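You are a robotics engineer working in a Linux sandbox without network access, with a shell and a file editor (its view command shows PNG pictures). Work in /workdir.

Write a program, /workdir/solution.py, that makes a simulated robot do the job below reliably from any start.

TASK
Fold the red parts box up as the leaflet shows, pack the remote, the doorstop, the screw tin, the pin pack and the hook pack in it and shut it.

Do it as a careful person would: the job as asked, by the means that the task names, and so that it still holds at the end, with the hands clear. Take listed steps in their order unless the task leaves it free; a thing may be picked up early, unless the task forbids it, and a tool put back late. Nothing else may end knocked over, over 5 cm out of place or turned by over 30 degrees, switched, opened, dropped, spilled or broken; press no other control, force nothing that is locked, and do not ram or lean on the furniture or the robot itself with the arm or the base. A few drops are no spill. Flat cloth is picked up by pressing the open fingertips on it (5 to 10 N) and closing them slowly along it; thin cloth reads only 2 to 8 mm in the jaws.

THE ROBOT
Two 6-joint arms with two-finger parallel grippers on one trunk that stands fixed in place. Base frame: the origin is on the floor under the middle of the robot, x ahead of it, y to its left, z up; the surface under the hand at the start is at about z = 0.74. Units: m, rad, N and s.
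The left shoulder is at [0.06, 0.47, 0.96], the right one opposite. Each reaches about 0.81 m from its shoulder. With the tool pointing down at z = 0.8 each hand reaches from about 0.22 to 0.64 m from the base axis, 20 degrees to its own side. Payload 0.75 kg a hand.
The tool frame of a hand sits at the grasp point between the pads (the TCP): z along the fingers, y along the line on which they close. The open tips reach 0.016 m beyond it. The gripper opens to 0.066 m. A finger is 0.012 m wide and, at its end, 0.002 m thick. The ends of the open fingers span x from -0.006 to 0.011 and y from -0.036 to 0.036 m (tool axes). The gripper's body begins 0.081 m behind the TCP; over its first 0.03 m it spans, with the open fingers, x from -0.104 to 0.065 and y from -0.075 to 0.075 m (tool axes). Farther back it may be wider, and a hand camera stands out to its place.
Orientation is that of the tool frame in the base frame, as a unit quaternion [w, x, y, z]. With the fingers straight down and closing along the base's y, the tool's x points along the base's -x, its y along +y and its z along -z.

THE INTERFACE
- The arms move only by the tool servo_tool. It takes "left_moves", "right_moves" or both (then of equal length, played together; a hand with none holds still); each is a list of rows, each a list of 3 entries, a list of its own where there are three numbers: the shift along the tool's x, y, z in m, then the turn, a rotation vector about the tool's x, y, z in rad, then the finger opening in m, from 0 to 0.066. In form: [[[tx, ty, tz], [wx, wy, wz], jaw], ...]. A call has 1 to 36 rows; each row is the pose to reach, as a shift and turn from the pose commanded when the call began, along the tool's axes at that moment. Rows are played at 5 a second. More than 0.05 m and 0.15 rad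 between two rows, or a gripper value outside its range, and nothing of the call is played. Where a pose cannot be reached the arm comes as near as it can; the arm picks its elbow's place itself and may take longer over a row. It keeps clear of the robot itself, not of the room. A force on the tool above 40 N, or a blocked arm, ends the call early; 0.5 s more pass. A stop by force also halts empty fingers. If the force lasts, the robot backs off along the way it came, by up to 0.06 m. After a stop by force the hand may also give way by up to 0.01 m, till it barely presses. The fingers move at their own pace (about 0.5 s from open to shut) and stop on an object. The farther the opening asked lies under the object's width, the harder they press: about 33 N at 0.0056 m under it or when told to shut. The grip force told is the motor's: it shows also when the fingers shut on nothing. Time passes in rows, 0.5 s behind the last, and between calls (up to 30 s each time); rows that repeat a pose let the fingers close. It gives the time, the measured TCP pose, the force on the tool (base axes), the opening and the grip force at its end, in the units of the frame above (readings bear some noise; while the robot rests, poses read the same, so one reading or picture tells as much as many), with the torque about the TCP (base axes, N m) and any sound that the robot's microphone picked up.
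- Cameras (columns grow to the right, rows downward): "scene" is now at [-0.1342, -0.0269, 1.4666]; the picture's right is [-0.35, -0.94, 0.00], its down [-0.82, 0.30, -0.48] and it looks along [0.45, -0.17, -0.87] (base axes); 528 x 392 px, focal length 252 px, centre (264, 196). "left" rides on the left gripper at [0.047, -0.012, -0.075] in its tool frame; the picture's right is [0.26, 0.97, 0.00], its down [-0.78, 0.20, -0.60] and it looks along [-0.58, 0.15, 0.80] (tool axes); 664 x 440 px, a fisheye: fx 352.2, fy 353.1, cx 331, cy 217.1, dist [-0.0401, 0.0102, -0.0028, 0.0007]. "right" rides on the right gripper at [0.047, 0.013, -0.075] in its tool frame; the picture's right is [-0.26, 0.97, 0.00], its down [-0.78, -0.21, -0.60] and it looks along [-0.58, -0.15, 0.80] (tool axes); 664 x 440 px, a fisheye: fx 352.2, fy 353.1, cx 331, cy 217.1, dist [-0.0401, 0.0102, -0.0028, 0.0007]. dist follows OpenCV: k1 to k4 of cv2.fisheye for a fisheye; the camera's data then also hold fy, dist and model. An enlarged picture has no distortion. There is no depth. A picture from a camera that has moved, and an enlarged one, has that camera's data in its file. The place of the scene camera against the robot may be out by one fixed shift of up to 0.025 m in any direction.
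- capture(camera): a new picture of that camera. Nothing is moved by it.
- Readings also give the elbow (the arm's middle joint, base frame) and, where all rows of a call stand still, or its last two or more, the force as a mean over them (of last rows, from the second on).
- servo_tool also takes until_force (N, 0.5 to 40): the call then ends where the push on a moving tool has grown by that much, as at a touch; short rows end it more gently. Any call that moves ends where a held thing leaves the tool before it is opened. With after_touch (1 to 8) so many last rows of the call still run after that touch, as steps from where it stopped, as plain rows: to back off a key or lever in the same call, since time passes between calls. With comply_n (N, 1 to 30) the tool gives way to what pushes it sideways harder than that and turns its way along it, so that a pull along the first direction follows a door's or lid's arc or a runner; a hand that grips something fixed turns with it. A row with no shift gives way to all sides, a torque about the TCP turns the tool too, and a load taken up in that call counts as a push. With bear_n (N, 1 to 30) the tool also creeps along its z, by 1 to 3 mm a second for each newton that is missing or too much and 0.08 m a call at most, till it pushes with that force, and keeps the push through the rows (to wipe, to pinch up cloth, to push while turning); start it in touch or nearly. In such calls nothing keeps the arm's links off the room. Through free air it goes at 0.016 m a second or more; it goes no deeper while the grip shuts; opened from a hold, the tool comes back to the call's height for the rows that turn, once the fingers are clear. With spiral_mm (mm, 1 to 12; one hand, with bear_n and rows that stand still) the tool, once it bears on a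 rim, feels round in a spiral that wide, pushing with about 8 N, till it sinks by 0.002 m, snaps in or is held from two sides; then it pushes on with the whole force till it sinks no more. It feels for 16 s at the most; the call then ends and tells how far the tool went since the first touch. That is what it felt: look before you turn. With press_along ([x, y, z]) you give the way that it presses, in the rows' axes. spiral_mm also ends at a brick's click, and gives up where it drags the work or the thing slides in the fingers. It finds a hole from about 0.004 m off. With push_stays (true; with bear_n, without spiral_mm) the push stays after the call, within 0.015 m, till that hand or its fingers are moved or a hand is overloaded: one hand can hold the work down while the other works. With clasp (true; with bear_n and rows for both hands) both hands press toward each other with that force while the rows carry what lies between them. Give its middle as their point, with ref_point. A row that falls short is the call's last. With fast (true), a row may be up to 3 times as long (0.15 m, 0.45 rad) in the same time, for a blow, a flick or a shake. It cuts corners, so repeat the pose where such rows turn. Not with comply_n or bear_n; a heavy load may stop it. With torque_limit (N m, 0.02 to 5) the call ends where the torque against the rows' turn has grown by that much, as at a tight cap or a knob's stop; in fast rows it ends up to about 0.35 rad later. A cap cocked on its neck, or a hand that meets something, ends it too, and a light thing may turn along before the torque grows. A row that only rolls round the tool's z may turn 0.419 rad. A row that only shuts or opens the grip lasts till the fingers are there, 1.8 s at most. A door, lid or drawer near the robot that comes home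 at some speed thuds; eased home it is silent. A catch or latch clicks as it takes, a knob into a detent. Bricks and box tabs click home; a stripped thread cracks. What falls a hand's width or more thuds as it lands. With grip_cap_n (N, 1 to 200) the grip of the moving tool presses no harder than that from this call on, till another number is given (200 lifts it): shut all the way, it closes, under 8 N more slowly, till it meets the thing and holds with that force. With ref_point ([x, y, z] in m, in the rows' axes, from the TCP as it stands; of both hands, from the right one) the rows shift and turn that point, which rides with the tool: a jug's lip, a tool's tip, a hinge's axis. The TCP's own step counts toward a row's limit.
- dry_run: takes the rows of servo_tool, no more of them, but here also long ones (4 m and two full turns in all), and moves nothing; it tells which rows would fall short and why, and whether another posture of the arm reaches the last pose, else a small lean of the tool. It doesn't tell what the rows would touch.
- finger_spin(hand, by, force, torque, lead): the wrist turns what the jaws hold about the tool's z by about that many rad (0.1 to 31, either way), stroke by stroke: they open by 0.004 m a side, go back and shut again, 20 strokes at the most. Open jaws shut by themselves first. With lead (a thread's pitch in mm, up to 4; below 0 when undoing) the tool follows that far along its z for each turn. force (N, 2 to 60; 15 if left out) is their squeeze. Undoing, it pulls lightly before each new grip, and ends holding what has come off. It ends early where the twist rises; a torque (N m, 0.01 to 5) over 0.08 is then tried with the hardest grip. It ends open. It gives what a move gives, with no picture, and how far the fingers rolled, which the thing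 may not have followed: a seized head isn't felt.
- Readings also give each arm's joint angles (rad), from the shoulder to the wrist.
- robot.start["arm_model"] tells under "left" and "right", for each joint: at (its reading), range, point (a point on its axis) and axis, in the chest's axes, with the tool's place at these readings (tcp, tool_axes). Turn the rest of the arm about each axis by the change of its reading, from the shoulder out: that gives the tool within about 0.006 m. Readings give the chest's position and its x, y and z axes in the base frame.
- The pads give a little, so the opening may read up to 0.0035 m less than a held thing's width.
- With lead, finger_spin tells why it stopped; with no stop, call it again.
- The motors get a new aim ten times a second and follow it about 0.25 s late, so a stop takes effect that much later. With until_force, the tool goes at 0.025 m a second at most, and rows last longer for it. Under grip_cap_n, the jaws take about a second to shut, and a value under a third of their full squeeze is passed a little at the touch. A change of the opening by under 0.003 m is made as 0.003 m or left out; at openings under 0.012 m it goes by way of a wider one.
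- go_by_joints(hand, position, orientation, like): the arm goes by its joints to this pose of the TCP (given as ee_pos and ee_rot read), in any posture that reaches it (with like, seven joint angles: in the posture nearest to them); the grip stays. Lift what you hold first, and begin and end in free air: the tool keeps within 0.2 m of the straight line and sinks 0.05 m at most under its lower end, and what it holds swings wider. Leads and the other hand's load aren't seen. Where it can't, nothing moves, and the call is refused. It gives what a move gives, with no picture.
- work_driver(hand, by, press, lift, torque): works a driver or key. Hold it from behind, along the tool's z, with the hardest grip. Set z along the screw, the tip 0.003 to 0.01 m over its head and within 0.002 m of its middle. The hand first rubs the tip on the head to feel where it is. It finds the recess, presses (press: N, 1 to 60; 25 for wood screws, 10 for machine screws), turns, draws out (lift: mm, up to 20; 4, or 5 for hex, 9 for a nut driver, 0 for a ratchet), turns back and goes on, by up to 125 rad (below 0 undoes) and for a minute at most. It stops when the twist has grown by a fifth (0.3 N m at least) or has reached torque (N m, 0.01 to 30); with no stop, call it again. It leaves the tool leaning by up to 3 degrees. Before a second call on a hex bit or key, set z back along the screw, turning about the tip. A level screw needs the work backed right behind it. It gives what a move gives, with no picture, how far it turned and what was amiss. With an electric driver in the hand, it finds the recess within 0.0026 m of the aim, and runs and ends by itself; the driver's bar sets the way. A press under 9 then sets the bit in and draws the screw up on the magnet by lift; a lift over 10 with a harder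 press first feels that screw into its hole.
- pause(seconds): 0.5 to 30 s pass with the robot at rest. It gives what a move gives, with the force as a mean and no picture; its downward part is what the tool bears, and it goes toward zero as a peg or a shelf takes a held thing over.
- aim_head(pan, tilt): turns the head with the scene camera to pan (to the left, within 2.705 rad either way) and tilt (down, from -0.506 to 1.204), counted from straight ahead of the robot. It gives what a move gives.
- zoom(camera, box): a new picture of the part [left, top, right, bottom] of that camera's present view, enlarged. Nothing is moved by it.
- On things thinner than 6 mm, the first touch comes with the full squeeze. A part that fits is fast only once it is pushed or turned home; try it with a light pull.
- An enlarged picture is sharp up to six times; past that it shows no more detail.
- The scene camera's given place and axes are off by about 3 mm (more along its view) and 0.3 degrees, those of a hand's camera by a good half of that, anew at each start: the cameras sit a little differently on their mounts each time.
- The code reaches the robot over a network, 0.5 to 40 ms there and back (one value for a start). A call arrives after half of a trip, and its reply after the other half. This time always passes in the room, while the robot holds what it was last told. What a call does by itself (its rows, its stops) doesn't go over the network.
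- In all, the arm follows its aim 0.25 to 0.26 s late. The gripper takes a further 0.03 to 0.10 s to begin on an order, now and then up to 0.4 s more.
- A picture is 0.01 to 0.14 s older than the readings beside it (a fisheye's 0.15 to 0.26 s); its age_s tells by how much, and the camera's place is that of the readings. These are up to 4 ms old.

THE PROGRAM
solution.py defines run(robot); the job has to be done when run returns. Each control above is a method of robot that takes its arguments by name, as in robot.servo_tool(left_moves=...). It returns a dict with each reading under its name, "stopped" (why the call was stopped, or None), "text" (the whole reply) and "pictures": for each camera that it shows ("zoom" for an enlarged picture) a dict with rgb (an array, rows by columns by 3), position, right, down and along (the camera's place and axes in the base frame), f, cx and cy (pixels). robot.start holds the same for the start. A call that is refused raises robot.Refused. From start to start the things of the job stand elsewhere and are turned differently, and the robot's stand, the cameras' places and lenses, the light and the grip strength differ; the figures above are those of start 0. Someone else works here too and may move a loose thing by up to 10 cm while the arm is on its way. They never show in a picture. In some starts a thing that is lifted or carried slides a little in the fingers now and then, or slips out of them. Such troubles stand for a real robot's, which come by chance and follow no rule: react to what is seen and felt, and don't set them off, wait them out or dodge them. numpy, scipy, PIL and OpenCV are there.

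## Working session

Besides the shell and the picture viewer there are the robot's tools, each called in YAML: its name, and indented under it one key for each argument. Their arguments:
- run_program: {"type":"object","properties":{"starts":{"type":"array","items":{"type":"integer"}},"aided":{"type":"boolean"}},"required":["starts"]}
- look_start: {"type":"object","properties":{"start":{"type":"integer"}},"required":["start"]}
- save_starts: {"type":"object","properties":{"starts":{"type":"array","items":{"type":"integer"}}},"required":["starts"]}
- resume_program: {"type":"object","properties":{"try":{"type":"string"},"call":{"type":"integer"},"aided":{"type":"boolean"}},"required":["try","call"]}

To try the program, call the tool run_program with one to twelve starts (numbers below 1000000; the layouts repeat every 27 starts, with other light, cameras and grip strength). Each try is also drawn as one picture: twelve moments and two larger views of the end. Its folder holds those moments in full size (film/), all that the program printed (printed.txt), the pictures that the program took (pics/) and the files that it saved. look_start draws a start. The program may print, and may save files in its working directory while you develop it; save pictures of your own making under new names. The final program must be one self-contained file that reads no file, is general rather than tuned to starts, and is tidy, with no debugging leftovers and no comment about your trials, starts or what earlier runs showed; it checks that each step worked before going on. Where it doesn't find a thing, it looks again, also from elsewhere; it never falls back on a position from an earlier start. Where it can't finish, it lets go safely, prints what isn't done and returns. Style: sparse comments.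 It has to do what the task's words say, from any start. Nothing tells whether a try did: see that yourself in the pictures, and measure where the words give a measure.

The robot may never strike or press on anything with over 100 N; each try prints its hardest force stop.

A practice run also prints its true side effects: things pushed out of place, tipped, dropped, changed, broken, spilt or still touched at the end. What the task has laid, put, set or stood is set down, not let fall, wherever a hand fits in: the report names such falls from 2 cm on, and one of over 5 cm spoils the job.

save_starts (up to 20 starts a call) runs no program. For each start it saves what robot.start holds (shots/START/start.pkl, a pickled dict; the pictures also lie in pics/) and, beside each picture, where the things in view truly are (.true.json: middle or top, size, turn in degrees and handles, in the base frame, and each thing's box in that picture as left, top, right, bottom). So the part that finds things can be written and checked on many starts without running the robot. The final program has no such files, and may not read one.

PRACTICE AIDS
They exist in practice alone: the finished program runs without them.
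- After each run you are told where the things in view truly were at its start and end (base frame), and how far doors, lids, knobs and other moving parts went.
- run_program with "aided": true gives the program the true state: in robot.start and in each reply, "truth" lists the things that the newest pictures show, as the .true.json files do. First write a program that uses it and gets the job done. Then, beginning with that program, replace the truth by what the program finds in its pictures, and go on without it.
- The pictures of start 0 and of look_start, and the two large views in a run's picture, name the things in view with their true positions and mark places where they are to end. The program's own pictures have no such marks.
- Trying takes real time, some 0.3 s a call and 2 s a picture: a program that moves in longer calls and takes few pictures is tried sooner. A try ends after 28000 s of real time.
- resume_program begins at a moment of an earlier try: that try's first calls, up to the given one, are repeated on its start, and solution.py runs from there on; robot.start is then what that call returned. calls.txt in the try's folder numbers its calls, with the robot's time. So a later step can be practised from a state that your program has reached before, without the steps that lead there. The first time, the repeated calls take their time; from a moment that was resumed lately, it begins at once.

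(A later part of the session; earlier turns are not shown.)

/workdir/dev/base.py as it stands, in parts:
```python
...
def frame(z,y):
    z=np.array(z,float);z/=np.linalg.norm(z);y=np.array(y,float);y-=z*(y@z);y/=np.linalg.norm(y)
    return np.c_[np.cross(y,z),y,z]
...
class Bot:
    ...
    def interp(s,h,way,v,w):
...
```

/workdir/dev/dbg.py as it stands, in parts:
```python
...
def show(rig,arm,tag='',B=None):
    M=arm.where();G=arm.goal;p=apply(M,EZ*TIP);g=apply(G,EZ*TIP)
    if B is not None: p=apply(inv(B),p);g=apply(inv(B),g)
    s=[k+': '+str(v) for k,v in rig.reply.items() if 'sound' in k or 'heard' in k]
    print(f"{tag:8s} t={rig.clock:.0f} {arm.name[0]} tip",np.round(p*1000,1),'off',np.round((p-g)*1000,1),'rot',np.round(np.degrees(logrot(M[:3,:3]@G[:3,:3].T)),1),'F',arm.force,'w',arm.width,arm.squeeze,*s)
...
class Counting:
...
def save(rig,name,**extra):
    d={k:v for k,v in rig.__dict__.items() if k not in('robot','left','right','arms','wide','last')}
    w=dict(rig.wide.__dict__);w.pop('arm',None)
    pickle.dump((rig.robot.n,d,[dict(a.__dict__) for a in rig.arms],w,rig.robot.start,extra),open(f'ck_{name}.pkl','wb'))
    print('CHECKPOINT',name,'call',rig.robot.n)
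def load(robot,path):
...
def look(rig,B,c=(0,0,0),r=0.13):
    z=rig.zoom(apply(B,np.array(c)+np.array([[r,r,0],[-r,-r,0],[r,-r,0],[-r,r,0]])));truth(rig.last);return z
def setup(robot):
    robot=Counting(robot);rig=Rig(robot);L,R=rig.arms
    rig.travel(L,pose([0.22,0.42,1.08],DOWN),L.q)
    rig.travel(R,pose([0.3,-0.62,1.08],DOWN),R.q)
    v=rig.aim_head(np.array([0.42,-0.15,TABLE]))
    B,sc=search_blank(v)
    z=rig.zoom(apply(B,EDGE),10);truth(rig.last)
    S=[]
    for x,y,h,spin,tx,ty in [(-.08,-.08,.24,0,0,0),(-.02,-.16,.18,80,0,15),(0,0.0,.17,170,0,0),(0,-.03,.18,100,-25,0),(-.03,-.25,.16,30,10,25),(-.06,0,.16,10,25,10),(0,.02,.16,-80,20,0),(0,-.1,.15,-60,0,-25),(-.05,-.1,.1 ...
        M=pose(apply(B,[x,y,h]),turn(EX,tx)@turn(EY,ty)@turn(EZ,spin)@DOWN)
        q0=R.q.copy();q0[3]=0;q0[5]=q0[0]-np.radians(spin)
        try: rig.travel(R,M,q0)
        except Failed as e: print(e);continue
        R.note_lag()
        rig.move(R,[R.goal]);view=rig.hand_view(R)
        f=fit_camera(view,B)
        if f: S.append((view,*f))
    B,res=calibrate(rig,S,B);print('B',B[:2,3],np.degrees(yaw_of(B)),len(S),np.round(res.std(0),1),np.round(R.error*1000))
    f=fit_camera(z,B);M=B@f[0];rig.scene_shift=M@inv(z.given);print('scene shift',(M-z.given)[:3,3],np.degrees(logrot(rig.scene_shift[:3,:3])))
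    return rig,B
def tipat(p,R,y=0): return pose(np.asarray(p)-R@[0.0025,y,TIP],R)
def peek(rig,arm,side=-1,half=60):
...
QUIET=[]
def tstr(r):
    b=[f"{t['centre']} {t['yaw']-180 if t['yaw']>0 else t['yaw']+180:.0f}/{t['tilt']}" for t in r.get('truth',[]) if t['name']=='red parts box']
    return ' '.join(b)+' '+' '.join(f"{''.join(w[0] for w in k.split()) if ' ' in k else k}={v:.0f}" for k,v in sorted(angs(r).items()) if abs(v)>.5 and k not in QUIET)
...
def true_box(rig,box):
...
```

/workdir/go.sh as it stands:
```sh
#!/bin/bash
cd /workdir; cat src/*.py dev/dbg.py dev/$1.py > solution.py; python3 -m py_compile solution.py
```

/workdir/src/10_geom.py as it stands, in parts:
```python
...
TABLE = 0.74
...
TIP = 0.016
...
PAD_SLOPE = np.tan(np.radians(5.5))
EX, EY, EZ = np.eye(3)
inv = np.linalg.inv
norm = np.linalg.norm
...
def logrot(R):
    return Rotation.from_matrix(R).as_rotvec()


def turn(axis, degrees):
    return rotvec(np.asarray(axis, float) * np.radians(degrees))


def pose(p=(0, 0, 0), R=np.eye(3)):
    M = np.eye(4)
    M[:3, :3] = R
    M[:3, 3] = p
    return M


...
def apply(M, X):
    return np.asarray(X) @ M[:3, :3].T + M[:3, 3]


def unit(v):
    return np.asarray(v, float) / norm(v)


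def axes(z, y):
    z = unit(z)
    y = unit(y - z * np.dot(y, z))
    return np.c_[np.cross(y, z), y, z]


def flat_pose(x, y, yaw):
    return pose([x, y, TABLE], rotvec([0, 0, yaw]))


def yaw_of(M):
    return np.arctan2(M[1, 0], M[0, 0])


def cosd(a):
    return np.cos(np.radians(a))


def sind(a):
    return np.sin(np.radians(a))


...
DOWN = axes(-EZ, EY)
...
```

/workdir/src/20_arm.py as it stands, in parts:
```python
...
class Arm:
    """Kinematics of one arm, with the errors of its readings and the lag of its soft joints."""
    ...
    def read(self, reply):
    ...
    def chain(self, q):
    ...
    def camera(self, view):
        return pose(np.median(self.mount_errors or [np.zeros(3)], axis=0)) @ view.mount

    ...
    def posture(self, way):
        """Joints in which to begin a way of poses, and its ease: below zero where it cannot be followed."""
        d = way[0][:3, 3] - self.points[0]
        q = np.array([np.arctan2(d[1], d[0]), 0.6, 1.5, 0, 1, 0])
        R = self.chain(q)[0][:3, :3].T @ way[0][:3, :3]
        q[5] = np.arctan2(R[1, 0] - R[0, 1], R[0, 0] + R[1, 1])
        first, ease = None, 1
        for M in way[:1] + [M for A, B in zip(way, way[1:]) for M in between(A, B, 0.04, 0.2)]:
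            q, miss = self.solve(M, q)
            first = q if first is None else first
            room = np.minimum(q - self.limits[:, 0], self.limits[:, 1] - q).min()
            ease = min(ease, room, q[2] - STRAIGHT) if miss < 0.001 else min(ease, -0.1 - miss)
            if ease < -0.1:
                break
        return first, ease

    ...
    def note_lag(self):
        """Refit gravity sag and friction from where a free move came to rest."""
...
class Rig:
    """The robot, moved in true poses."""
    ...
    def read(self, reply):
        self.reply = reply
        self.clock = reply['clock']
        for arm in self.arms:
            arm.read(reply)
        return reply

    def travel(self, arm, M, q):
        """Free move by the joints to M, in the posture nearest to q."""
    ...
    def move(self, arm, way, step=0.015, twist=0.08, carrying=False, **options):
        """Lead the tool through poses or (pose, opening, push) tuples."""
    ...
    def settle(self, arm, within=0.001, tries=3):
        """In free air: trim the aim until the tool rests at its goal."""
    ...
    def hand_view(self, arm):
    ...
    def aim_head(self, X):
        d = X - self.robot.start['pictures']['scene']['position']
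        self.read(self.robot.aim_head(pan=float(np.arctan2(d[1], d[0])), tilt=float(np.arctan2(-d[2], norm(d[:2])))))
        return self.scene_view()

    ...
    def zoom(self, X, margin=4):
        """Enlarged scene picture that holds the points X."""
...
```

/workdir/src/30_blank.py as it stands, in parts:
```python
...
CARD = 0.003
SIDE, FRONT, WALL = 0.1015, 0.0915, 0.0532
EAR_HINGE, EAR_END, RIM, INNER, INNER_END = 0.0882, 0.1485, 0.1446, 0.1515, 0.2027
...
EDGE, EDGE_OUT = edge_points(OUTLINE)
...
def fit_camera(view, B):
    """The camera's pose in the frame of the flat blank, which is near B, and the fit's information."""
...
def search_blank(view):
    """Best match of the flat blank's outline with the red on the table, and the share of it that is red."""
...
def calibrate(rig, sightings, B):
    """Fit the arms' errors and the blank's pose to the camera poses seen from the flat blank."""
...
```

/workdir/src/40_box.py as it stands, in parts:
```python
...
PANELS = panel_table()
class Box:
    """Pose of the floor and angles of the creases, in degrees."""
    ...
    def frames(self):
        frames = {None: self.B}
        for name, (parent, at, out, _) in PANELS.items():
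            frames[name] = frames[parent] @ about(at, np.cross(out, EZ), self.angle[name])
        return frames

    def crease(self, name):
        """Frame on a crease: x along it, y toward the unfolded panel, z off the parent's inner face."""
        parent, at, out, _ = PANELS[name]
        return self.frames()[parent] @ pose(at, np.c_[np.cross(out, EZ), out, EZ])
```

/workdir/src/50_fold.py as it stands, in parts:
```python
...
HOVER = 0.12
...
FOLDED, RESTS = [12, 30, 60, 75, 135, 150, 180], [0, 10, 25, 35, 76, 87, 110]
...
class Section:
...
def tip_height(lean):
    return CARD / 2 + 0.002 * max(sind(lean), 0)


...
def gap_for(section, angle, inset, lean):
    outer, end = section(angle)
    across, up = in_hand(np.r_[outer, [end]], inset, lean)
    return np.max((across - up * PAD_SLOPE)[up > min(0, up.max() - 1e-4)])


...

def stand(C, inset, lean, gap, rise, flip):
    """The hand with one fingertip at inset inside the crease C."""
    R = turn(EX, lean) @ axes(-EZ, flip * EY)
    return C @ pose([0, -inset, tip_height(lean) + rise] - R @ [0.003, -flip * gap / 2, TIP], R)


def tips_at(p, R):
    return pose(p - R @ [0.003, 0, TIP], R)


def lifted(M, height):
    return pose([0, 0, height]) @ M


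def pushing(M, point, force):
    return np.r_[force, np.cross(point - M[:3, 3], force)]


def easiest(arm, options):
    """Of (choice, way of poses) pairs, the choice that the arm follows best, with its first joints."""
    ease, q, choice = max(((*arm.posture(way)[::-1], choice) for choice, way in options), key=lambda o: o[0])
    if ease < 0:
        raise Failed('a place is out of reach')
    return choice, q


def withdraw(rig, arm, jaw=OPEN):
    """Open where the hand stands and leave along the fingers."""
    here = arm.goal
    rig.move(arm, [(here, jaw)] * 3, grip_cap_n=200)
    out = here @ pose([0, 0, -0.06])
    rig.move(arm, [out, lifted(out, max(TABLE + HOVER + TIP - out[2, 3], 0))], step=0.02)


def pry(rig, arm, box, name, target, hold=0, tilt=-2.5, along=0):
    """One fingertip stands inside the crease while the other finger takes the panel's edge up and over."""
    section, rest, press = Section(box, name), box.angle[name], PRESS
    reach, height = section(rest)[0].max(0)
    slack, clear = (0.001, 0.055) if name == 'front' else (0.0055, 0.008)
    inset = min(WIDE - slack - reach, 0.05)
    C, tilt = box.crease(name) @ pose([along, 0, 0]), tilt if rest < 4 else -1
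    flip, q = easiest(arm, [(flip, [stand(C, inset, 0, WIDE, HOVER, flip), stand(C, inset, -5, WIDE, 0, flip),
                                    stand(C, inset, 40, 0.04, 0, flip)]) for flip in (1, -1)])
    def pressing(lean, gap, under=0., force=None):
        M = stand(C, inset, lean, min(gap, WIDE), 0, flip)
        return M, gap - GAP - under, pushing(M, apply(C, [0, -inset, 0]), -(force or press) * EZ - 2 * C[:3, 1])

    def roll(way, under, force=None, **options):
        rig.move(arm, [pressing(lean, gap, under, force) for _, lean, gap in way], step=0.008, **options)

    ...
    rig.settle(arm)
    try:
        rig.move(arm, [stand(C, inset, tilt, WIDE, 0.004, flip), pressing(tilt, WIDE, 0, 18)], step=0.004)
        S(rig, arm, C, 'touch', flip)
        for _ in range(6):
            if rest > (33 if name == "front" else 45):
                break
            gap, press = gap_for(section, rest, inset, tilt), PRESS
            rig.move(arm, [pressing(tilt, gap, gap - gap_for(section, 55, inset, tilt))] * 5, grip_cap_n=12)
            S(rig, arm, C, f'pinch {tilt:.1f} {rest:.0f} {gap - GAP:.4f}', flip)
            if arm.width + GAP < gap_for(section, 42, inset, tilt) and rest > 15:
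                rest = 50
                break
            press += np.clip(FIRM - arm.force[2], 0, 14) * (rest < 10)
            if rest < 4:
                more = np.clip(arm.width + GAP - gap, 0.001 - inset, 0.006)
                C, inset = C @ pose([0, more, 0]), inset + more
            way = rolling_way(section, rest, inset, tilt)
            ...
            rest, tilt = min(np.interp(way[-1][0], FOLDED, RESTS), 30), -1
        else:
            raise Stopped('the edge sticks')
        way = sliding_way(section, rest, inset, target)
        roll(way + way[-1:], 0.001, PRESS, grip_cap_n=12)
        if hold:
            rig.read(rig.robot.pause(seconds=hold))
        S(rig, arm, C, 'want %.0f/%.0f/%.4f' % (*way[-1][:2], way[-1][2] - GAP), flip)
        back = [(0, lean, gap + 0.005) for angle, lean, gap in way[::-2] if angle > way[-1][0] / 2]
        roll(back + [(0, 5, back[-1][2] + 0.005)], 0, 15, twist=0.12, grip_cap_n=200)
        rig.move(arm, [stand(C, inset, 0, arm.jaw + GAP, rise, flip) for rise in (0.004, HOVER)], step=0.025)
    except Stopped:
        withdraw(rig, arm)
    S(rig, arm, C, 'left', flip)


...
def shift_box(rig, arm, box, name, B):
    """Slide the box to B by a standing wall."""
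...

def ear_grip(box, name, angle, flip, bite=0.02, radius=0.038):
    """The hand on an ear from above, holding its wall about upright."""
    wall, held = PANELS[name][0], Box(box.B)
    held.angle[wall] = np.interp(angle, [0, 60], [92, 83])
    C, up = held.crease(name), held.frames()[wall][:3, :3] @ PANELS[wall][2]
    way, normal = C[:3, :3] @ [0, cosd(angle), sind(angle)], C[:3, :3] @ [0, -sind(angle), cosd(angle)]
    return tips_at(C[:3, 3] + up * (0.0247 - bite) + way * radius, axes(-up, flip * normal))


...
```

```bash
cd /workdir; python3 - <<'E'
import re
s=open('src/20_arm.py').read()
s=s.replace("""        q = np.array([np.arctan2(d[1], d[0]), 0.6, 1.5, 0, 1, 0])
        R = self.chain(q)[0][:3, :3].T @ way[0][:3, :3]
        q[5] = np.arctan2(R[1, 0] - R[0, 1], R[0, 0] + R[1, 1])
""","""        q = np.array([np.arctan2(d[1], d[0]) * self.axes[0, 2], 0.6, 1.5, 0, 1, 0])
        R = self.chain(q)[0][:3, :3].T @ way[0][:3, :3]
        q[5] = np.arctan2(R[1, 0] - R[0, 1], R[0, 0] + R[1, 1]) * np.sign(self.axes[5] @ self.home[:3, 2])
""")
open('src/20_arm.py','w').write(s)
E
python3 - <<'E'
import pickle,numpy as np
exec(open('/workdir/src/10_geom.py').read());exec(open('/workdir/src/20_arm.py').read())
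d=pickle.load(open('/workdir/shots/4/start.pkl','rb'))
L=Arm('left',d);R_=Arm('right',d);print(R_.axes.round(2), L.axes[5]@L.home[:3,2], R_.axes[5]@R_.home[:3,2])
def tilted(A,p,t,spin):
    r=unit((p-A.points[0])*[1,1,0]);R=axes(-EZ,r)
    return turn(np.cross(r,EZ),t)@R@turn(EZ,spin)
for A in (L,R_):
  for p in ([.47,-.08,.743],[.31,-.08,.743],[.32,-.2,.79],[.32,-.17,.79],[.7,.18,.745],[.6,-.07,.745],[.7,.28,.745],[.68,.05,.745]):
    p=np.array(p)
    print(A.name,p,round(norm((p-A.points[0])[:2]),3),[(t,float(round(A.posture([pose(p-tilted(A,p,t,0)@[0,0,TIP],tilted(A,p,t,0))])[1],2))) for t in range(0,61,10)])
import json,glob
names=['remote','doorstop','screw tin','pin pack','hook pack']
for k in range(20):
    t=json.load(open(glob.glob(f'/workdir/shots/{k}/pics/*scene.true.json')[0]))
    o=[]
    for x in t['things']:
        if x['name'] in names:
            c=np.array(x['centre'][:2]);o.append(f"{x['name'][:4]} ({c[0]:.2f},{c[1]:.2f}) L{norm(c-[.06,.47]):.2f} R{norm(c-[.06,-.47]):.2f}")
    print(k,' | '.join(o))
E
```

```text
[[ 0.    0.    1.  ]
 [-0.78  0.63  0.  ]
 [-0.78  0.63  0.  ]
 [ 0.63  0.78 -0.02]
 [-0.78  0.63  0.  ]
 [-0.01 -0.01 -1.  ]] -0.9999996661780368 0.9999996619695692
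left [ 0.47  -0.08   0.743] 0.686 [(0, -0.21), (10, -0.15), (20, -0.2), (30, 0.09), (40, 0.18), (50, 0.21), (60, 0.19)]
left [ 0.31  -0.08   0.743] 0.604 [(0, -0.14), (10, 0.2), (20, 0.32), (30, 0.39), (40, 0.42), (50, 0.41), (60, 0.36)]
left [ 0.32 -0.2   0.79] 0.719 [(0, -0.23), (10, -0.2), (20, -0.15), (30, -0.25), (40, 0.13), (50, 0.2), (60, 0.21)]
left [ 0.32 -0.17  0.79] 0.691 [(0, -0.21), (10, -0.17), (20, -0.14), (30, 0.15), (40, 0.26), (50, 0.3), (60, 0.29)]
left [0.7   0.18  0.745] 0.703 [(0, -0.22), (10, -0.17), (20, -0.2), (30, -0.11), (40, 0.12), (50, 0.16), (60, 0.15)]
left [ 0.6   -0.07   0.745] 0.764 [(0, -0.28), (10, -0.25), (20, -0.2), (30, -0.21), (40, -0.25), (50, -0.2), (60, -0.16)]
left [0.7   0.28  0.745] 0.668 [(0, -0.18), (10, -0.2), (20, 0.02), (30, 0.18), (40, 0.25), (50, 0.27), (60, 0.24)]
left [0.68  0.05  0.745] 0.749 [(0, -0.26), (10, -0.23), (20, -0.18), (30, -0.27), (40, -0.24), (50, -0.13), (60, -0.11)]
right [ 0.47  -0.08   0.743] 0.566 [(0, 0.21), (10, 0.34), (20, 0.43), (30, 0.48), (40, 0.5), (50, 0.47), (60, 0.42)]
right [ 0.31  -0.08   0.743] 0.463 [(0, 0.54), (10, 0.62), (20, 0.67), (30, 0.69), (40, 0.67), (50, 0.61), (60, 0.51)]
right [ 0.32 -0.2   0.79] 0.375 [(0, 0.85), (10, 0.93), (20, 0.82), (30, 0.68), (40, 0.57), (50, 0.48), (60, 0.43)]
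right [ 0.32 -0.17  0.79] 0.397 [(0, 0.8), (10, 0.88), (20, 0.9), (30, 0.77), (40, 0.65), (50, 0.56), (60, 0.51)]
right [0.7   0.18  0.745] 0.912 [(0, -0.39), (10, -0.37), (20, -0.35), (30, -0.33), (40, -0.3), (50, -0.3), (60, -0.32)]
right [ 0.6   -0.07   0.745] 0.672 [(0, -0.19), (10, -0.19), (20, -0.11), (30, 0.16), (40, 0.24), (50, 0.25), (60, 0.23)]
right [0.7   0.28  0.745] 0.986 [(0, -0.45), (10, -0.43), (20, -0.41), (30, -0.39), (40, -0.37), (50, -0.36), (60, -0.37)]
right [0.68  0.05  0.745] 0.809 [(0, -0.31), (10, -0.29), (20, -0.26), (30, -0.21), (40, -0.24), (50, -0.3), (60, -0.28)]
0 remo (0.32,0.06) L0.49 R0.59 | door (0.39,0.15) L0.46 R0.70 | scre (0.62,0.10) L0.68 R0.80 | pin  (0.61,-0.07) L0.77 R0.68 | hook (0.52,0.07) L0.60 R0.71
1 remo (0.35,0.11) L0.46 R0.64 | door (0.37,0.25) L0.38 R0.79 | scre (0.55,0.23) L0.54 R0.85 | pin  (0.65,0.15) L0.67 R0.85 | hook (0.52,0.11) L0.58 R0.74
2 remo (0.37,0.15) L0.44 R0.70 | door (0.33,0.05) L0.49 R0.59 | scre (0.45,0.08) L0.56 R0.67 | pin  (0.56,0.04) L0.66 R0.71 | hook (0.54,0.14) L0.58 R0.78
3 remo (0.34,0.00) L0.55 R0.55 | door (0.60,0.11) L0.65 R0.79 | scre (0.41,0.08) L0.52 R0.65 | pin  (0.31,0.14) L0.42 R0.65 | hook (0.57,-0.06) L0.73 R0.66
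4 remo (0.37,0.08) L0.50 R0.63 | door (0.33,0.17) L0.41 R0.69 | scre (0.48,0.16) L0.52 R0.76 | pin  (0.58,0.05) L0.67 R0.74 | hook (0.70,0.18) L0.70 R0.91
5 remo (0.37,-0.02) L0.58 R0.55 | door (0.29,0.10) L0.44 R0.62 | scre (0.40,0.12) L0.49 R0.68 | pin  (0.52,0.05) L0.62 R0.70 | hook (0.60,-0.05) L0.75 R0.69
6 remo (0.38,0.03) L0.54 R0.59 | door (0.31,0.13) L0.42 R0.65 | scre (0.52,-0.00) L0.66 R0.66 | pin  (0.58,0.13) L0.62 R0.79 | hook (0.46,0.14) L0.52 R0.73
7 remo (0.59,0.13) L0.63 R0.80 | door (0.31,0.14) L0.42 R0.66 | scre (0.62,0.26) L0.60 R0.92 | pin  (0.40,0.26) L0.40 R0.80 | hook (0.49,0.10) L0.57 R0.71
8 remo (0.49,0.17) L0.53 R0.77 | door (0.32,0.22) L0.36 R0.74 | scre (0.64,0.22) L0.63 R0.90 | pin  (0.59,0.13) L0.63 R0.80 | hook (0.36,0.13) L0.45 R0.67
9 remo (0.34,0.13) L0.44 R0.66 | door (0.42,0.23) L0.43 R0.79 | scre (0.49,0.11) L0.56 R0.72 | pin  (0.61,0.07) L0.68 R0.78 | hook (0.58,0.19) L0.59 R0.84
10 remo (0.29,0.17) L0.38 R0.68 | door (0.58,0.17) L0.60 R0.83 | scre (0.38,0.09) L0.50 R0.64 | pin  (0.45,0.21) L0.47 R0.78 | hook (0.49,0.03) L0.62 R0.66
11 remo (0.39,0.10) L0.50 R0.66 | door (0.41,0.20) L0.45 R0.75 | scre (0.30,0.19) L0.37 R0.70 | pin  (0.52,0.15) L0.56 R0.77 | hook (0.50,-0.01) L0.65 R0.64
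12 remo (0.30,0.02) L0.51 R0.54 | door (0.42,0.18) L0.46 R0.74 | scre (0.43,0.06) L0.56 R0.65 | pin  (0.63,0.17) L0.64 R0.86 | hook (0.59,-0.04) L0.74 R0.69
13 remo (0.35,0.09) L0.48 R0.63 | door (0.45,0.23) L0.46 R0.80 | scre (0.32,0.22) L0.36 R0.73 | pin  (0.65,0.21) L0.65 R0.90 | hook (0.54,0.14) L0.58 R0.78
14 remo (0.37,0.13) L0.46 R0.67 | door (0.38,0.22) L0.41 R0.76 | scre (0.52,0.20) L0.54 R0.81 | pin  (0.55,0.11) L0.61 R0.76 | hook (0.65,0.13) L0.68 R0.84
15 remo (0.37,0.08) L0.50 R0.63 | door (0.47,0.17) L0.50 R0.76 | scre (0.57,0.03) L0.68 R0.71 | pin  (0.51,0.10) L0.58 R0.73 | hook (0.49,-0.01) L0.65 R0.63
16 remo (0.35,-0.01) L0.56 R0.54 | door (0.47,0.13) L0.53 R0.72 | scre (0.35,0.08) L0.48 R0.62 | pin  (0.64,0.15) L0.66 R0.85 | hook (0.55,0.02) L0.66 R0.70
17 remo (0.32,0.01) L0.53 R0.54 | door (0.35,0.13) L0.45 R0.67 | scre (0.45,0.07) L0.56 R0.67 | pin  (0.60,0.10) L0.66 R0.79 | hook (0.55,-0.03) L0.70 R0.66
18 remo (0.32,0.14) L0.42 R0.67 | door (0.32,0.28) L0.32 R0.79 | scre (0.44,0.25) L0.44 R0.82 | pin  (0.63,0.23) L0.62 R0.90 | hook (0.57,0.14) L0.60 R0.80
19 remo (0.45,0.07) L0.56 R0.66 | door (0.38,0.22) L0.41 R0.76 | scre (0.59,0.10) L0.65 R0.77 | pin  (0.33,-0.02) L0.56 R0.52 | hook (0.53,0.20) L0.54 R0.82
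```

```bash
cd /workdir; cat > src/35_survey.py <<'E'


PARKED = {'left': (0.22, 0.42, 1.08), 'right': (0.3, -0.62, 1.08)}


def leaning(arm, p, tilt, spin=0, side=0):
    """The hand at p, tilted away from its shoulder; without spin its camera looks the same way."""
    out = unit((p - arm.points[0]) * [1, 1, 0])
    across = np.cross(EZ, out)
    return turn(out, side) @ turn(across, -tilt) @ turn(EZ, spin) @ axes(-EZ, across)


def park(rig, arm):
    M = pose(PARKED[arm.name], DOWN)
    rig.travel(arm, M, arm.posture([M])[0])


def viewpoints(arm, B):
    """Varied poses from which a hand's camera sees the flat blank."""
    if arm.name == 'right':
        places = [(-.08, -.08, .24, 0, -40, 0), (-.02, -.16, .18, -15, 50, 0), (0, 0, .17, 0, 135, 0),
                  (0, -.03, .18, -15, 70, -20), (-.03, -.25, .16, -20, 10, 15), (-.06, 0, .16, 10, -35, 25),
                  (0, .02, .16, 15, -115, 15), (0, -.1, .15, 25, -85, -10), (-.05, -.1, .18, -15, -40, -20)]
    else:
        places = [(-.05, .2, .17, 0, 0, 0), (-.07, .09, .14, 40, 90, 0), (.05, .16, .15, 35, -90, 0),
                  (-.02, .1, .17, 30, 150, 0), (.08, .38, .2, 15, -35, 0), (-.1, .33, .17, -10, 25, 0),
                  (0, .25, .19, 10, 0, 25), (0, .22, .18, 10, -45, -20)]
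    for x, y, height, tilt, spin, side in places:
        p = apply(B, [x, y, height])
        p[0] = np.clip(p[0], 0.28, 0.46)
        out = (p - arm.points[0]) * [1, 1, 0]
        p -= unit(out) * max(norm(out) - 0.55 - 0.2 * sind(tilt), 0)
        yield pose(p, leaning(arm, p, tilt, spin, side))


def survey(rig):
    """Find the flat blank and, by looking at it, calibrate both arms and the scene camera."""
    for arm in rig.arms:
        park(rig, arm)
    B, _ = search_blank(rig.aim_head(np.array([0.42, -0.15, TABLE])))
    whole, sightings = rig.zoom(apply(B, EDGE), 10), []
    for arm in rig.arms[::-1]:
        for M in viewpoints(arm, B):
            q, ease = arm.posture([M])
            if ease < 0:
                print('skip', arm.name, ease)
                continue
            rig.travel(arm, M, q)
            arm.note_lag()
            rig.move(arm, [arm.goal])
            view = rig.hand_view(arm)
            found = fit_camera(view, B)
            print(arm.name, found is not None)
            if found:
                sightings.append((view, *found))
        B, left = calibrate(rig, sightings, B)
        print('B', B[:2, 3], np.degrees(yaw_of(B)), len(sightings), np.round(left.std(0), 1), np.round(arm.error * 1000))
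        park(rig, arm)
    rig.scene_shift = B @ fit_camera(whole, B)[0] @ inv(whole.given)
    rig.sightings = sightings
    return B
E
python3 - <<'E'
import pickle,numpy as np,glob
exec(''.join(open(f).read() for f in sorted(glob.glob('/workdir/src/*.py'))))
P=pickle.load(open('/workdir/dev/poses.pkl','rb'));print(type(P),list(P.items())[:1] if isinstance(P,dict) else P[0])
for k in range(20):
    d=pickle.load(open(f'/workdir/shots/{k}/start.pkl','rb'));B=P[k]
    if np.shape(B)!=(4,4): B=flat_pose(*B)
    print(k,np.round(B[:2,3],2),round(np.degrees(yaw_of(B))),*[[float(round(A.posture([M])[1],1)) for M in viewpoints(A,B)] for A in(Arm('right',d),Arm('left',d))])
E
```

```text
<class 'numpy.ndarray'> [ 0.37063454 -0.19433282  6.27388167]
0 [ 0.37 -0.19] -1 [0.9, 0.8, 0.7, 0.7, 0.8, 1.0, 1.0, 0.8, 0.8] [0.5, 0.6, 0.6, 0.4, 0.9, 0.8, 0.7, 0.6]
1 [ 0.42 -0.17] -34 [0.9, 0.8, 0.7, 0.6, 0.9, 0.9, 0.8, 0.8, 0.7] [0.5, 0.5, 0.4, 0.4, 0.7, 0.5, 0.4, 0.4]
2 [ 0.48 -0.28] 21 [0.9, 0.7, 0.7, 0.6, 0.6, 1.0, 0.9, 1.0, 0.7] [0.5, 0.4, 0.4, 0.4, 0.8, 0.5, 0.4, 0.4]
3 [ 0.46 -0.28] 23 [0.9, 0.7, 0.7, 0.6, 0.6, 1.0, 1.0, 1.0, 0.7] [0.5, 0.4, 0.4, 0.4, 0.9, 0.5, 0.4, 0.4]
4 [ 0.4  -0.17] -6 [0.9, 0.8, 0.7, 0.6, 0.8, 1.0, 0.9, 0.9, 0.8] [0.5, 0.6, 0.5, 0.4, 0.9, 0.8, 0.6, 0.5]
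5 [ 0.39 -0.35] 11 [0.9, 0.8, 0.7, 0.8, 0.7, 0.8, 0.9, 0.7, 0.8] [0.5, 0.4, 0.4, 0.4, 0.7, 0.5, 0.4, 0.4]
6 [ 0.39 -0.23] -2 [0.9, 0.8, 0.7, 0.7, 0.8, 1.0, 1.0, 0.8, 0.8] [0.5, 0.4, 0.4, 0.4, 0.8, 0.7, 0.5, 0.4]
7 [ 0.43 -0.19] -29 [0.9, 0.8, 0.7, 0.6, 0.9, 0.9, 0.9, 0.9, 0.7] [0.5, 0.5, 0.4, 0.4, 0.7, 0.5, 0.4, 0.4]
8 [ 0.43 -0.2 ] 29 [0.9, 0.7, 0.7, 0.5, 0.6, 1.0, 0.9, 1.0, 0.7] [0.5, 0.4, 0.6, 0.4, 1.0, 0.6, 0.7, 0.6]
9 [ 0.45 -0.16] -3 [0.9, 0.7, 0.7, 0.5, 0.7, 0.9, 0.8, 1.0, 0.7] [0.5, 0.6, 0.6, 0.4, 0.9, 0.8, 0.6, 0.5]
10 [ 0.36 -0.22] -13 [0.9, 0.9, 0.7, 0.7, 0.9, 1.0, 1.0, 0.6, 0.8] [0.5, 0.6, 0.4, 0.4, 0.8, 0.8, 0.5, 0.4]
11 [ 0.34 -0.25] -5 [0.9, 0.9, 0.7, 0.8, 0.9, 0.9, 1.0, 0.6, 0.8] [0.5, 0.5, 0.4, 0.4, 0.8, 0.8, 0.6, 0.5]
12 [ 0.42 -0.25] 17 [0.9, 0.7, 0.7, 0.6, 0.6, 1.0, 1.0, 1.0, 0.7] [0.5, 0.4, 0.4, 0.4, 1.0, 0.6, 0.5, 0.4]
13 [ 0.45 -0.2 ] 9 [0.9, 0.7, 0.7, 0.5, 0.6, 1.0, 0.9, 1.0, 0.7] [0.5, 0.4, 0.5, 0.4, 0.9, 0.8, 0.6, 0.5]
14 [ 0.45 -0.18] -35 [0.9, 0.8, 0.7, 0.5, 0.9, 0.8, 0.8, 0.9, 0.7] [0.5, 0.4, 0.4, 0.4, 0.7, 0.5, 0.4, 0.4]
15 [ 0.43 -0.28] -37 [0.9, 0.9, 0.7, 0.7, 0.9, 1.0, 1.0, 0.7, 0.8] [0.5, 0.4, 0.4, 0.4, 0.5, 0.5, 0.4, 0.4]
16 [ 0.47 -0.24] -1 [0.9, 0.7, 0.7, 0.6, 0.7, 0.9, 0.9, 1.0, 0.7] [0.5, 0.4, 0.4, 0.4, 0.8, 0.6, 0.4, 0.4]
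17 [ 0.37 -0.25] -24 [0.9, 0.9, 0.7, 0.7, 0.9, 1.0, 1.0, 0.6, 0.8] [0.5, 0.4, 0.4, 0.4, 0.6, 0.5, 0.4, 0.4]
18 [ 0.39 -0.11] 9 [0.9, 0.7, 0.7, 0.5, 0.7, 0.9, 0.8, 1.0, 0.7] [0.8, 0.8, 0.8, 0.4, 1.0, 0.9, 0.9, 0.9]
19 [ 0.44 -0.25] -12 [0.9, 0.8, 0.7, 0.6, 0.8, 1.0, 0.9, 0.9, 0.8] [0.5, 0.4, 0.4, 0.4, 0.7, 0.5, 0.4, 0.4]
```

```bash
cd /workdir; python3 - <<'E'
s=open('src/50_fold.py').read()
s=s.replace('''def stand(C, inset, lean, gap, rise, flip):
    """The hand with one fingertip at inset inside the crease C."""
    R = turn(EX, lean) @ axes(-EZ, flip * EY)
''','''def stand(C, inset, lean, gap, rise, flip, side=0):
    """The hand with one fingertip at inset inside the crease C."""
    R = turn(EX, lean) @ turn(EY, side) @ axes(-EZ, flip * EY)
''')
s=s.replace("def pry(rig, arm, box, name, target, hold=0, tilt=-2.5, along=0):","def pry(rig, arm, box, name, target, hold=0, tilt=-2.5, along=0, hand_over=None):")
s=s.replace("""            rig.move(arm, [pressing(tilt, gap, gap - gap_for(section, 55, inset, tilt))] * 5, grip_cap_n=12)
""","""            rig.move(arm, [pressing(tilt, gap, gap - gap_for(section, 55, inset, tilt))] * 5, grip_cap_n=12 if rest < 10 else 9)
""")
s=s.replace("""        back = [(0, lean, gap + 0.005) for angle, lean, gap in way[::-2] if angle > way[-1][0] / 2]
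        roll(back + [(0, 5, back[-1][2] + 0.005)], 0, 15, twist=0.12, grip_cap_n=200)
""","""        if hand_over:
            hand_over()
            _, lean, gap = way[-1]
            free = stand(C, inset + 0.002, lean, gap + 0.012, 0.003, flip)
            rig.move(arm, [(free, gap + 0.01)] * 2 + [free @ pose([0, 0, -0.09])], grip_cap_n=200)
            return flip
        back = [(0, lean, gap + 0.005) for angle, lean, gap in way[::-2] if angle > way[-1][0] / 2]
        roll(way[-1:] + back + [(0, 5, back[-1][2] + 0.005)], 0, 9, twist=0.12, grip_cap_n=200)
""")
i=s.index("def ear_grip")
s=s[:i]+'''def hold_down(rig, arm, p):
    """Press the shut fingertips on a flat part of the card."""
    for tilt in (15, 25, 33, 40):
        ways = [[tips_at(p + EZ * rise, leaning(arm, p, tilt, spin)) for rise in (0.1, -0.02, 0)] for spin in (90, -90)]
        (q, ease), way = max(((arm.posture(way), way) for way in ways), key=lambda o: (o[0][1] > 0.03, -o[0][0][5] * 0))
        if ease > 0.03:
            break
    rig.travel(arm, way[0], q)
    rig.move(arm, [(lifted(way[2], 0.01), 0.003), (way[2], 0.003, pushing(way[2], p, -13 * EZ))], grip_cap_n=200)


def lift_off(rig, arm, height=0.1):
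    rig.move(arm, [arm.goal, lifted(arm.goal, height)], step=0.025)


def ear_grip(box, name, angle, flip, bite=0.015, radius=0.035):
    """The hand on an ear from above, holding its wall about upright."""
    wall, held = PANELS[name][0], Box(box.B)
    held.angle[wall] = np.interp(angle, [0, 60], [90, 85])
    C, up = held.crease(name), held.frames()[wall][:3, :3] @ PANELS[wall][2]
    way, normal = C[:3, :3] @ [0, cosd(angle), sind(angle)], C[:3, :3] @ [0, -sind(angle), cosd(angle)]
    return tips_at(C[:3, 3] + up * (0.0247 - bite) + way * radius, axes(-up, flip * normal))


def fold_ear(rig, arm, box, name, target):
    """Take a standing ear from above and turn it about its crease."""
    rest = box.angle[name]
    angles = np.linspace(rest, target, int((target - rest) / 6) + 2)
    ways = [[ear_grip(box, name, a, flip) for a in angles] for flip in (1, -1)]
    way, q = easiest(arm, [(way, [lifted(way[0], HOVER)] + way[::5] + way[-1:]) for way in ways])
    rig.travel(arm, lifted(way[0], 0.08), q)
    rig.move(arm, [(way[0] @ pose([0, 0, -0.03]), 0.05), way[0]], grip_cap_n=200)
    rig.move(arm, [(way[0], 0)] * 5, grip_cap_n=20)
    print('   grip', arm.width, arm.force, tstr(rig.reply), 'D405', inv(box.B)[:3, :3] @ -way[0][:3, 0])
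    back = [M for M, a in zip(way, angles) if a > np.interp(target, FOLDED, RESTS)][::-1]
    rig.move(arm, way + way[-1:] * 20 + back, twist=0.12)
    withdraw(rig, arm, 0.025)


def straddle(C, y, z, gap, flip, lean=0, side=0):
    """The hand across the crease C, its inner fingertip at (y, z) in the crease's frame."""
    return stand(C, -y, lean, gap, z - tip_height(lean), flip, side)


def roll_front(rig, box):
    """The left hand keeps the raised front wall up by its inner wall while the right one regrips to roll that in."""
    left, right = rig.arms
    C = box.crease('front')
    near, far = C @ pose([-0.075, 0, 0]), C @ pose([0.05, 0, 0])
    ways = [[straddle(near, -0.022, z, 0.042, flip, -42, -15) for z in (0.15, 0.075, 0.044)] for flip in (1, -1)]
    (above, over, down), q = easiest(left, [(way, way) for way in ways])
    print('left D405', inv(box.B)[:3, :3] @ -above[:3, 0], [left.posture(w)[1] for w in ways])
    away = pose(C[:3, :3] @ [-0.03, 0.08, 0.02]) @ above
    rig.travel(left, away, q)

    def hand_over():
        rig.move(left, [(pose(C[:3, :3] @ [0, 0.03, 0.03]) @ over, 0.04), over], grip_cap_n=200)
        rig.settle(left)
        show(rig, left, 'over', C);print(tstr(rig.reply))
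        rig.move(left, [down], step=0.005)
        show(rig, left, 'down', C);print(tstr(rig.reply));look(rig, box.B, (0, .09, .05), .14)
    flip = pry(rig, right, box, 'front', 87, 0, along=0.05, hand_over=hand_over)
    show(rig, left, 'alone', C);print(tstr(rig.reply));look(rig, box.B, (0, .09, .05), .14)
    save(rig, 'held', B=box.B, flip=flip, away=away)
    return flip, away


def rolled(angle, lean, a=0.042):
    """Where the inner fingertip is and how far the jaws are open when the inner wall points this way."""
    top = np.interp(angle, [233, 257, 270], [0, 45, 65])
    hinge = np.array([-0.0069 * sind(top), RIM - FRONT + 0.0069 * cosd(top)])
    tip = hinge + a * np.array([cosd(angle), sind(angle)]) + CARD / 2 * np.array([sind(angle), -cosd(angle)])
    across, up = turn(EZ, -lean)[:2, :2] @ ([CARD / 2, RIM - FRONT + 0.0069 * (top < 20)] - tip)
    return *tip, max(across - up * PAD_SLOPE, 0.008)
'''
open('src/50_fold.py','w').write(s)
d=open('dev/dbg.py').read()
d=d[:d.index('def setup(robot):')]+'''def setup(robot):
    robot=Counting(robot);rig=Rig(robot);B=survey(rig);del rig.sightings
    print('scene shift',np.round(rig.scene_shift[:3,3],4),np.degrees(logrot(rig.scene_shift[:3,:3])))
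    return rig,B
'''+d[d.index('def tipat('):]
open('dev/dbg.py','w').write(d)
E
cat > dev/e18.py <<'E'
def raise_wall(rig,box,name,final,enough,hold=4,first=115):
    for k in range(6):
        b=box.angle[name]
        if b>=enough: break
        pry(rig,rig.right,box,name,final if b>45 else first,hold*(b>45),tilt=(-2.5,-2,-3)[k%3])
        true_box(rig,box);print(tstr(rig.last))
def run(robot):
    rig,B=setup(robot);L,R=rig.arms;box=Box(B);true_box(rig,box)
    save(rig,'cal',B=box.B)
    raise_wall(rig,box,'near',138,74)
    shift_box(rig,R,box,'near',flat_pose(.395,-.255,0));true_box(rig,box)
    raise_wall(rig,box,'far',138,74)
    shift_box(rig,R,box,'near',flat_pose(.39,-.255,0));true_box(rig,box)
    save(rig,'walls',B=box.B)
    hold_down(rig,L,apply(box.B,[-.07,.185,CARD]));show(rig,L,'hold',box.B);look(rig,box.B,(0,.1,0),.2)
    for name,t in(('near back ear',160),('far back ear',160),('far front ear',150),('near front ear',150)):
        if name=='near front ear':
            lift_off(rig,L);hold_down(rig,L,apply(box.B,[.07,.185,CARD]));show(rig,L,'hold',box.B)
        fold_ear(rig,R,box,name,t)
        true_box(rig,box);print(tstr(rig.last));show(rig,L,'hold',box.B)
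    lift_off(rig,L);park(rig,L)
    save(rig,'ears',B=box.B)
    QUIET.extend(['near back ear','far back ear'])
    raise_wall(rig,box,'inner',170,84,first=125)
    save(rig,'inner',B=box.B)
    for k in range(4):
        if box.angle['front']>33: break
        pry(rig,R,box,'front',80,2)
        true_box(rig,box);print(tstr(rig.last))
    save(rig,'front',B=box.B)
E
./go.sh e18
```

```text
(no output)
```

run_program:
  starts: [4]
  aided: true

```text
start 4: the program crashed; ended at 386 s after 219 calls; force stops 0; side effects: none; picture: runs/041_start4/film.png
truly, at the start (base frame, m): red parts box middle [0.404, -0.175, 0.741], turned 174.0 degrees; remote middle [0.368, 0.081, 0.749], turned 91.0 degrees; red parts box inside top [0.404, -0.177, 0.743], turned 174.0 degrees; doorstop middle [0.33, 0.168, 0.751], turned -145.0 degrees; screw tin middle [0.478, 0.163, 0.75], turned -118.0 degrees; pin pack middle [0.584, 0.048, 0.75], turned 72.0 degrees; hook pack middle [0.697, 0.181, 0.75], turned 92.0 degrees; red parts box right side middle [0.277, -0.162, 0.741], turned to 0.0 degrees (shut 90.0, open 0.0); red parts box right front ear middle [0.289, -0.045, 0.741], turned to -0.0 degrees (shut 90.0, open 0.0); red parts box front wall middle [0.416, -0.057, 0.741], turned to -0.0 degrees (shut 90.0, open 0.0); red parts box right back ear middle [0.265, -0.279, 0.741], turned to 0.0 degrees (shut 90.0, open 0.0); red parts box back wall middle [0.393, -0.293, 0.741], turned to -0.0 degrees (shut 90.0, open 0.0); red parts box wall top middle [0.419, -0.027, 0.741], turned to -0.0 degrees (shut 90.0, open 0.0); red parts box inner wall middle [0.422, 0.002, 0.741], turned to -0.0 degrees (shut 90.0, open 0.0); red parts box left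 side middle [0.532, -0.188, 0.741], turned to 0.0 degrees (shut 90.0, open 0.0); red parts box left front ear middle [0.544, -0.071, 0.741], turned to -0.0 degrees (shut 90.0, open 0.0)
truly, at the end (base frame, m): red parts box middle [0.401, -0.254, 0.742], turned -179.0 degrees; remote middle [0.368, 0.081, 0.749], turned 91.0 degrees; red parts box inside top [0.401, -0.256, 0.743], turned -179.0 degrees; doorstop middle [0.33, 0.168, 0.751], turned -145.0 degrees; screw tin middle [0.478, 0.163, 0.75], turned -118.0 degrees; pin pack middle [0.584, 0.048, 0.75], turned 72.0 degrees; hook pack middle [0.697, 0.181, 0.75], turned 92.0 degrees; red parts box left front ear middle [0.476, -0.163, 0.773], turned to 86.1 degrees (shut 90.0, open 0.0); red parts box right front ear middle [0.293, -0.139, 0.769], turned to -2.6 degrees (shut 90.0, open 0.0); red parts box inner wall middle [0.398, -0.077, 0.742], turned to 0.5 degrees (shut 90.0, open 0.0); red parts box left side middle [0.507, -0.253, 0.768], turned to 80.2 degrees (shut 90.0, open 0.0); red parts box wall top middle [0.398, -0.106, 0.742], turned to 0.2 degrees (shut 90.0, open 0.0); red parts box front wall middle [0.399, -0.136, 0.742], turned to -1.0 degrees (shut 90.0, open 0.0); red parts box left back ear middle [0.479, -0.342, 0.773], turned to 89.3 degrees (shut 90.0, open 0.0); red parts box right side middle [0.296, -0.256, 0.768], turned to 83.5 degrees (shut 90.0, open 0.0); red parts box right back ear middle [0.327, -0.344, 0.771], turned to 90.1 degrees (shut 90.0, open 0.0)
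truly, parts that move: red parts box right side turns from 90 (shut) to 0 (open) degrees: 0 at the start, 0 to 142.1 on the way, 83.5 at the end; red parts box right front ear turns from 90 (shut) to 0 (open) degrees: -0 at the start, -16.3 to -0 on the way, -2.6 at the end; red parts box front wall turns from 90 (shut) to 0 (open) degrees: -0 at the start, -1.2 to 0.3 on the way, -1 at the end; red parts box right back ear turns from 90 (shut) to 0 (open) degrees: 0 at the start, -16.2 to 155.9 on the way, 90.1 at the end; red parts box back wall turns from 90 (shut) to 0 (open) degrees: -0 at the start, -0.8 to 0.2 on the way, 0.1 at the end; red parts box wall top turns from 90 (shut) to 0 (open) degrees: -0 at the start, -0.2 to 0.2 on the way, 0.2 at the end; red parts box inner wall turns from 90 (shut) to 0 (open) degrees: -0 at the start, -0 to 0.7 on the way, 0.5 at the end; red parts box left side turns from 90 (shut) to 0 (open) degrees: 0 at the start, 0 to 138.1 on the way, 80.2 at the end
 | [0.371, -0.259, 0.742] 1/0 far=80 near=83 nfe=-3
[0.371, -0.259, 0.742] 1/0 far=80 near=83 nfe=-3
CHECKPOINT walls call 190
hold     t=316 l tip [-71.3 189.4   4.1] off [-4.   3.1  1.1] rot [ 0.6  0.4 -0. ] F [-2.8  5.6 24.2] w 0.0036 1.4
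   TRUTH box [0.395, -0.254, 0.742] yaw 180.0 tilt 0; right front ear=-3; right side=82; right back ear=-3; left side=80
   grip 0.002 [2.5 0.4 5.3] [0.395, -0.254, 0.742] 0/0 near=90 nbe=-3 nfe=-3 D405 [-0.0454 -0.999  -0.    ]
[0.397, -0.254, 0.742] 0/0 near=84 nbe=90 nfe=-3
hold     t=340 l tip [-71.2 189.8   3.9] off [-3.7  2.6  0.9] rot [0.7 0.4 0. ] F [-3.8  7.5 23.1] w 0.0031 0.4
   grip 0.002 [-6.4 -2.2  2.3] [0.397, -0.254, 0.742] 0/0 far=90 nfe=-3 D405 [-0.0035  1.      0.    ]
[0.398, -0.254, 0.742] 0/0 far=80 fbe=89 nbe=90 nfe=-3
hold     t=362 l tip [-71.3 189.7   3.9] off [-3.3  2.2  0.9] rot [ 0.7  0.3 -0. ] F [-3.2  4.7 21. ] w 0.0028 0.1
   grip 0.0022 [-2.5 -1.2  3.9] [0.398, -0.254, 0.742] 0/0 far=90 fbe=89 near=84 nfe=-3 D405 [-0.0035 -1.      0.    ]
[0.4, -0.254, 0.742] 1/0 far=80 fbe=89 ffe=86 front=-1 inner=1 near=84 nbe=90 nfe=-3
hold     t=384 l tip [-72.1 189.6   3.8] off [-2.9  1.8  0.8] rot [0.6 0.3 0.1] F [-1.4  3.6 21.4] w 0.0028 0.1
Traceback (most recent call last):
  File "solution.py", line 1034, in run
    lift_off(rig,L);hold_down(rig,L,apply(box.B,[.07,.185,CARD]));show(rig,L,'hold',box.B)
                    ~~~~~~~~~^^^^^^^^^^^^^^^^^^^^^^^^^^^^^^^^^^^^
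  File "solution.py", line 863, in hold_down
    rig.travel(arm, way[0], q)
    ~~~~~~~~~~^^^^^^^^^^^^^^^^
  File "solution.py", line 356, in travel
    self.read(self.robot.go_by_joints(hand=arm.name, position=aim[:3, 3].tolist(), orientation=[w, x, y, z],
              ~~~~~~~~~~~~~~~~~~~~~~~^^^^^^^^^^^^^^^^^^^^^^^^^^^^^^^^^^^^^^^^^^^^^^^^^^^^^^^^^^^^^^^^^^^^^^^
  File "solution.py", line 951, in g
    s.n+=1;r=f(**kw)
             ~^^^^^^
Refused: it found no way there; nothing moved
```

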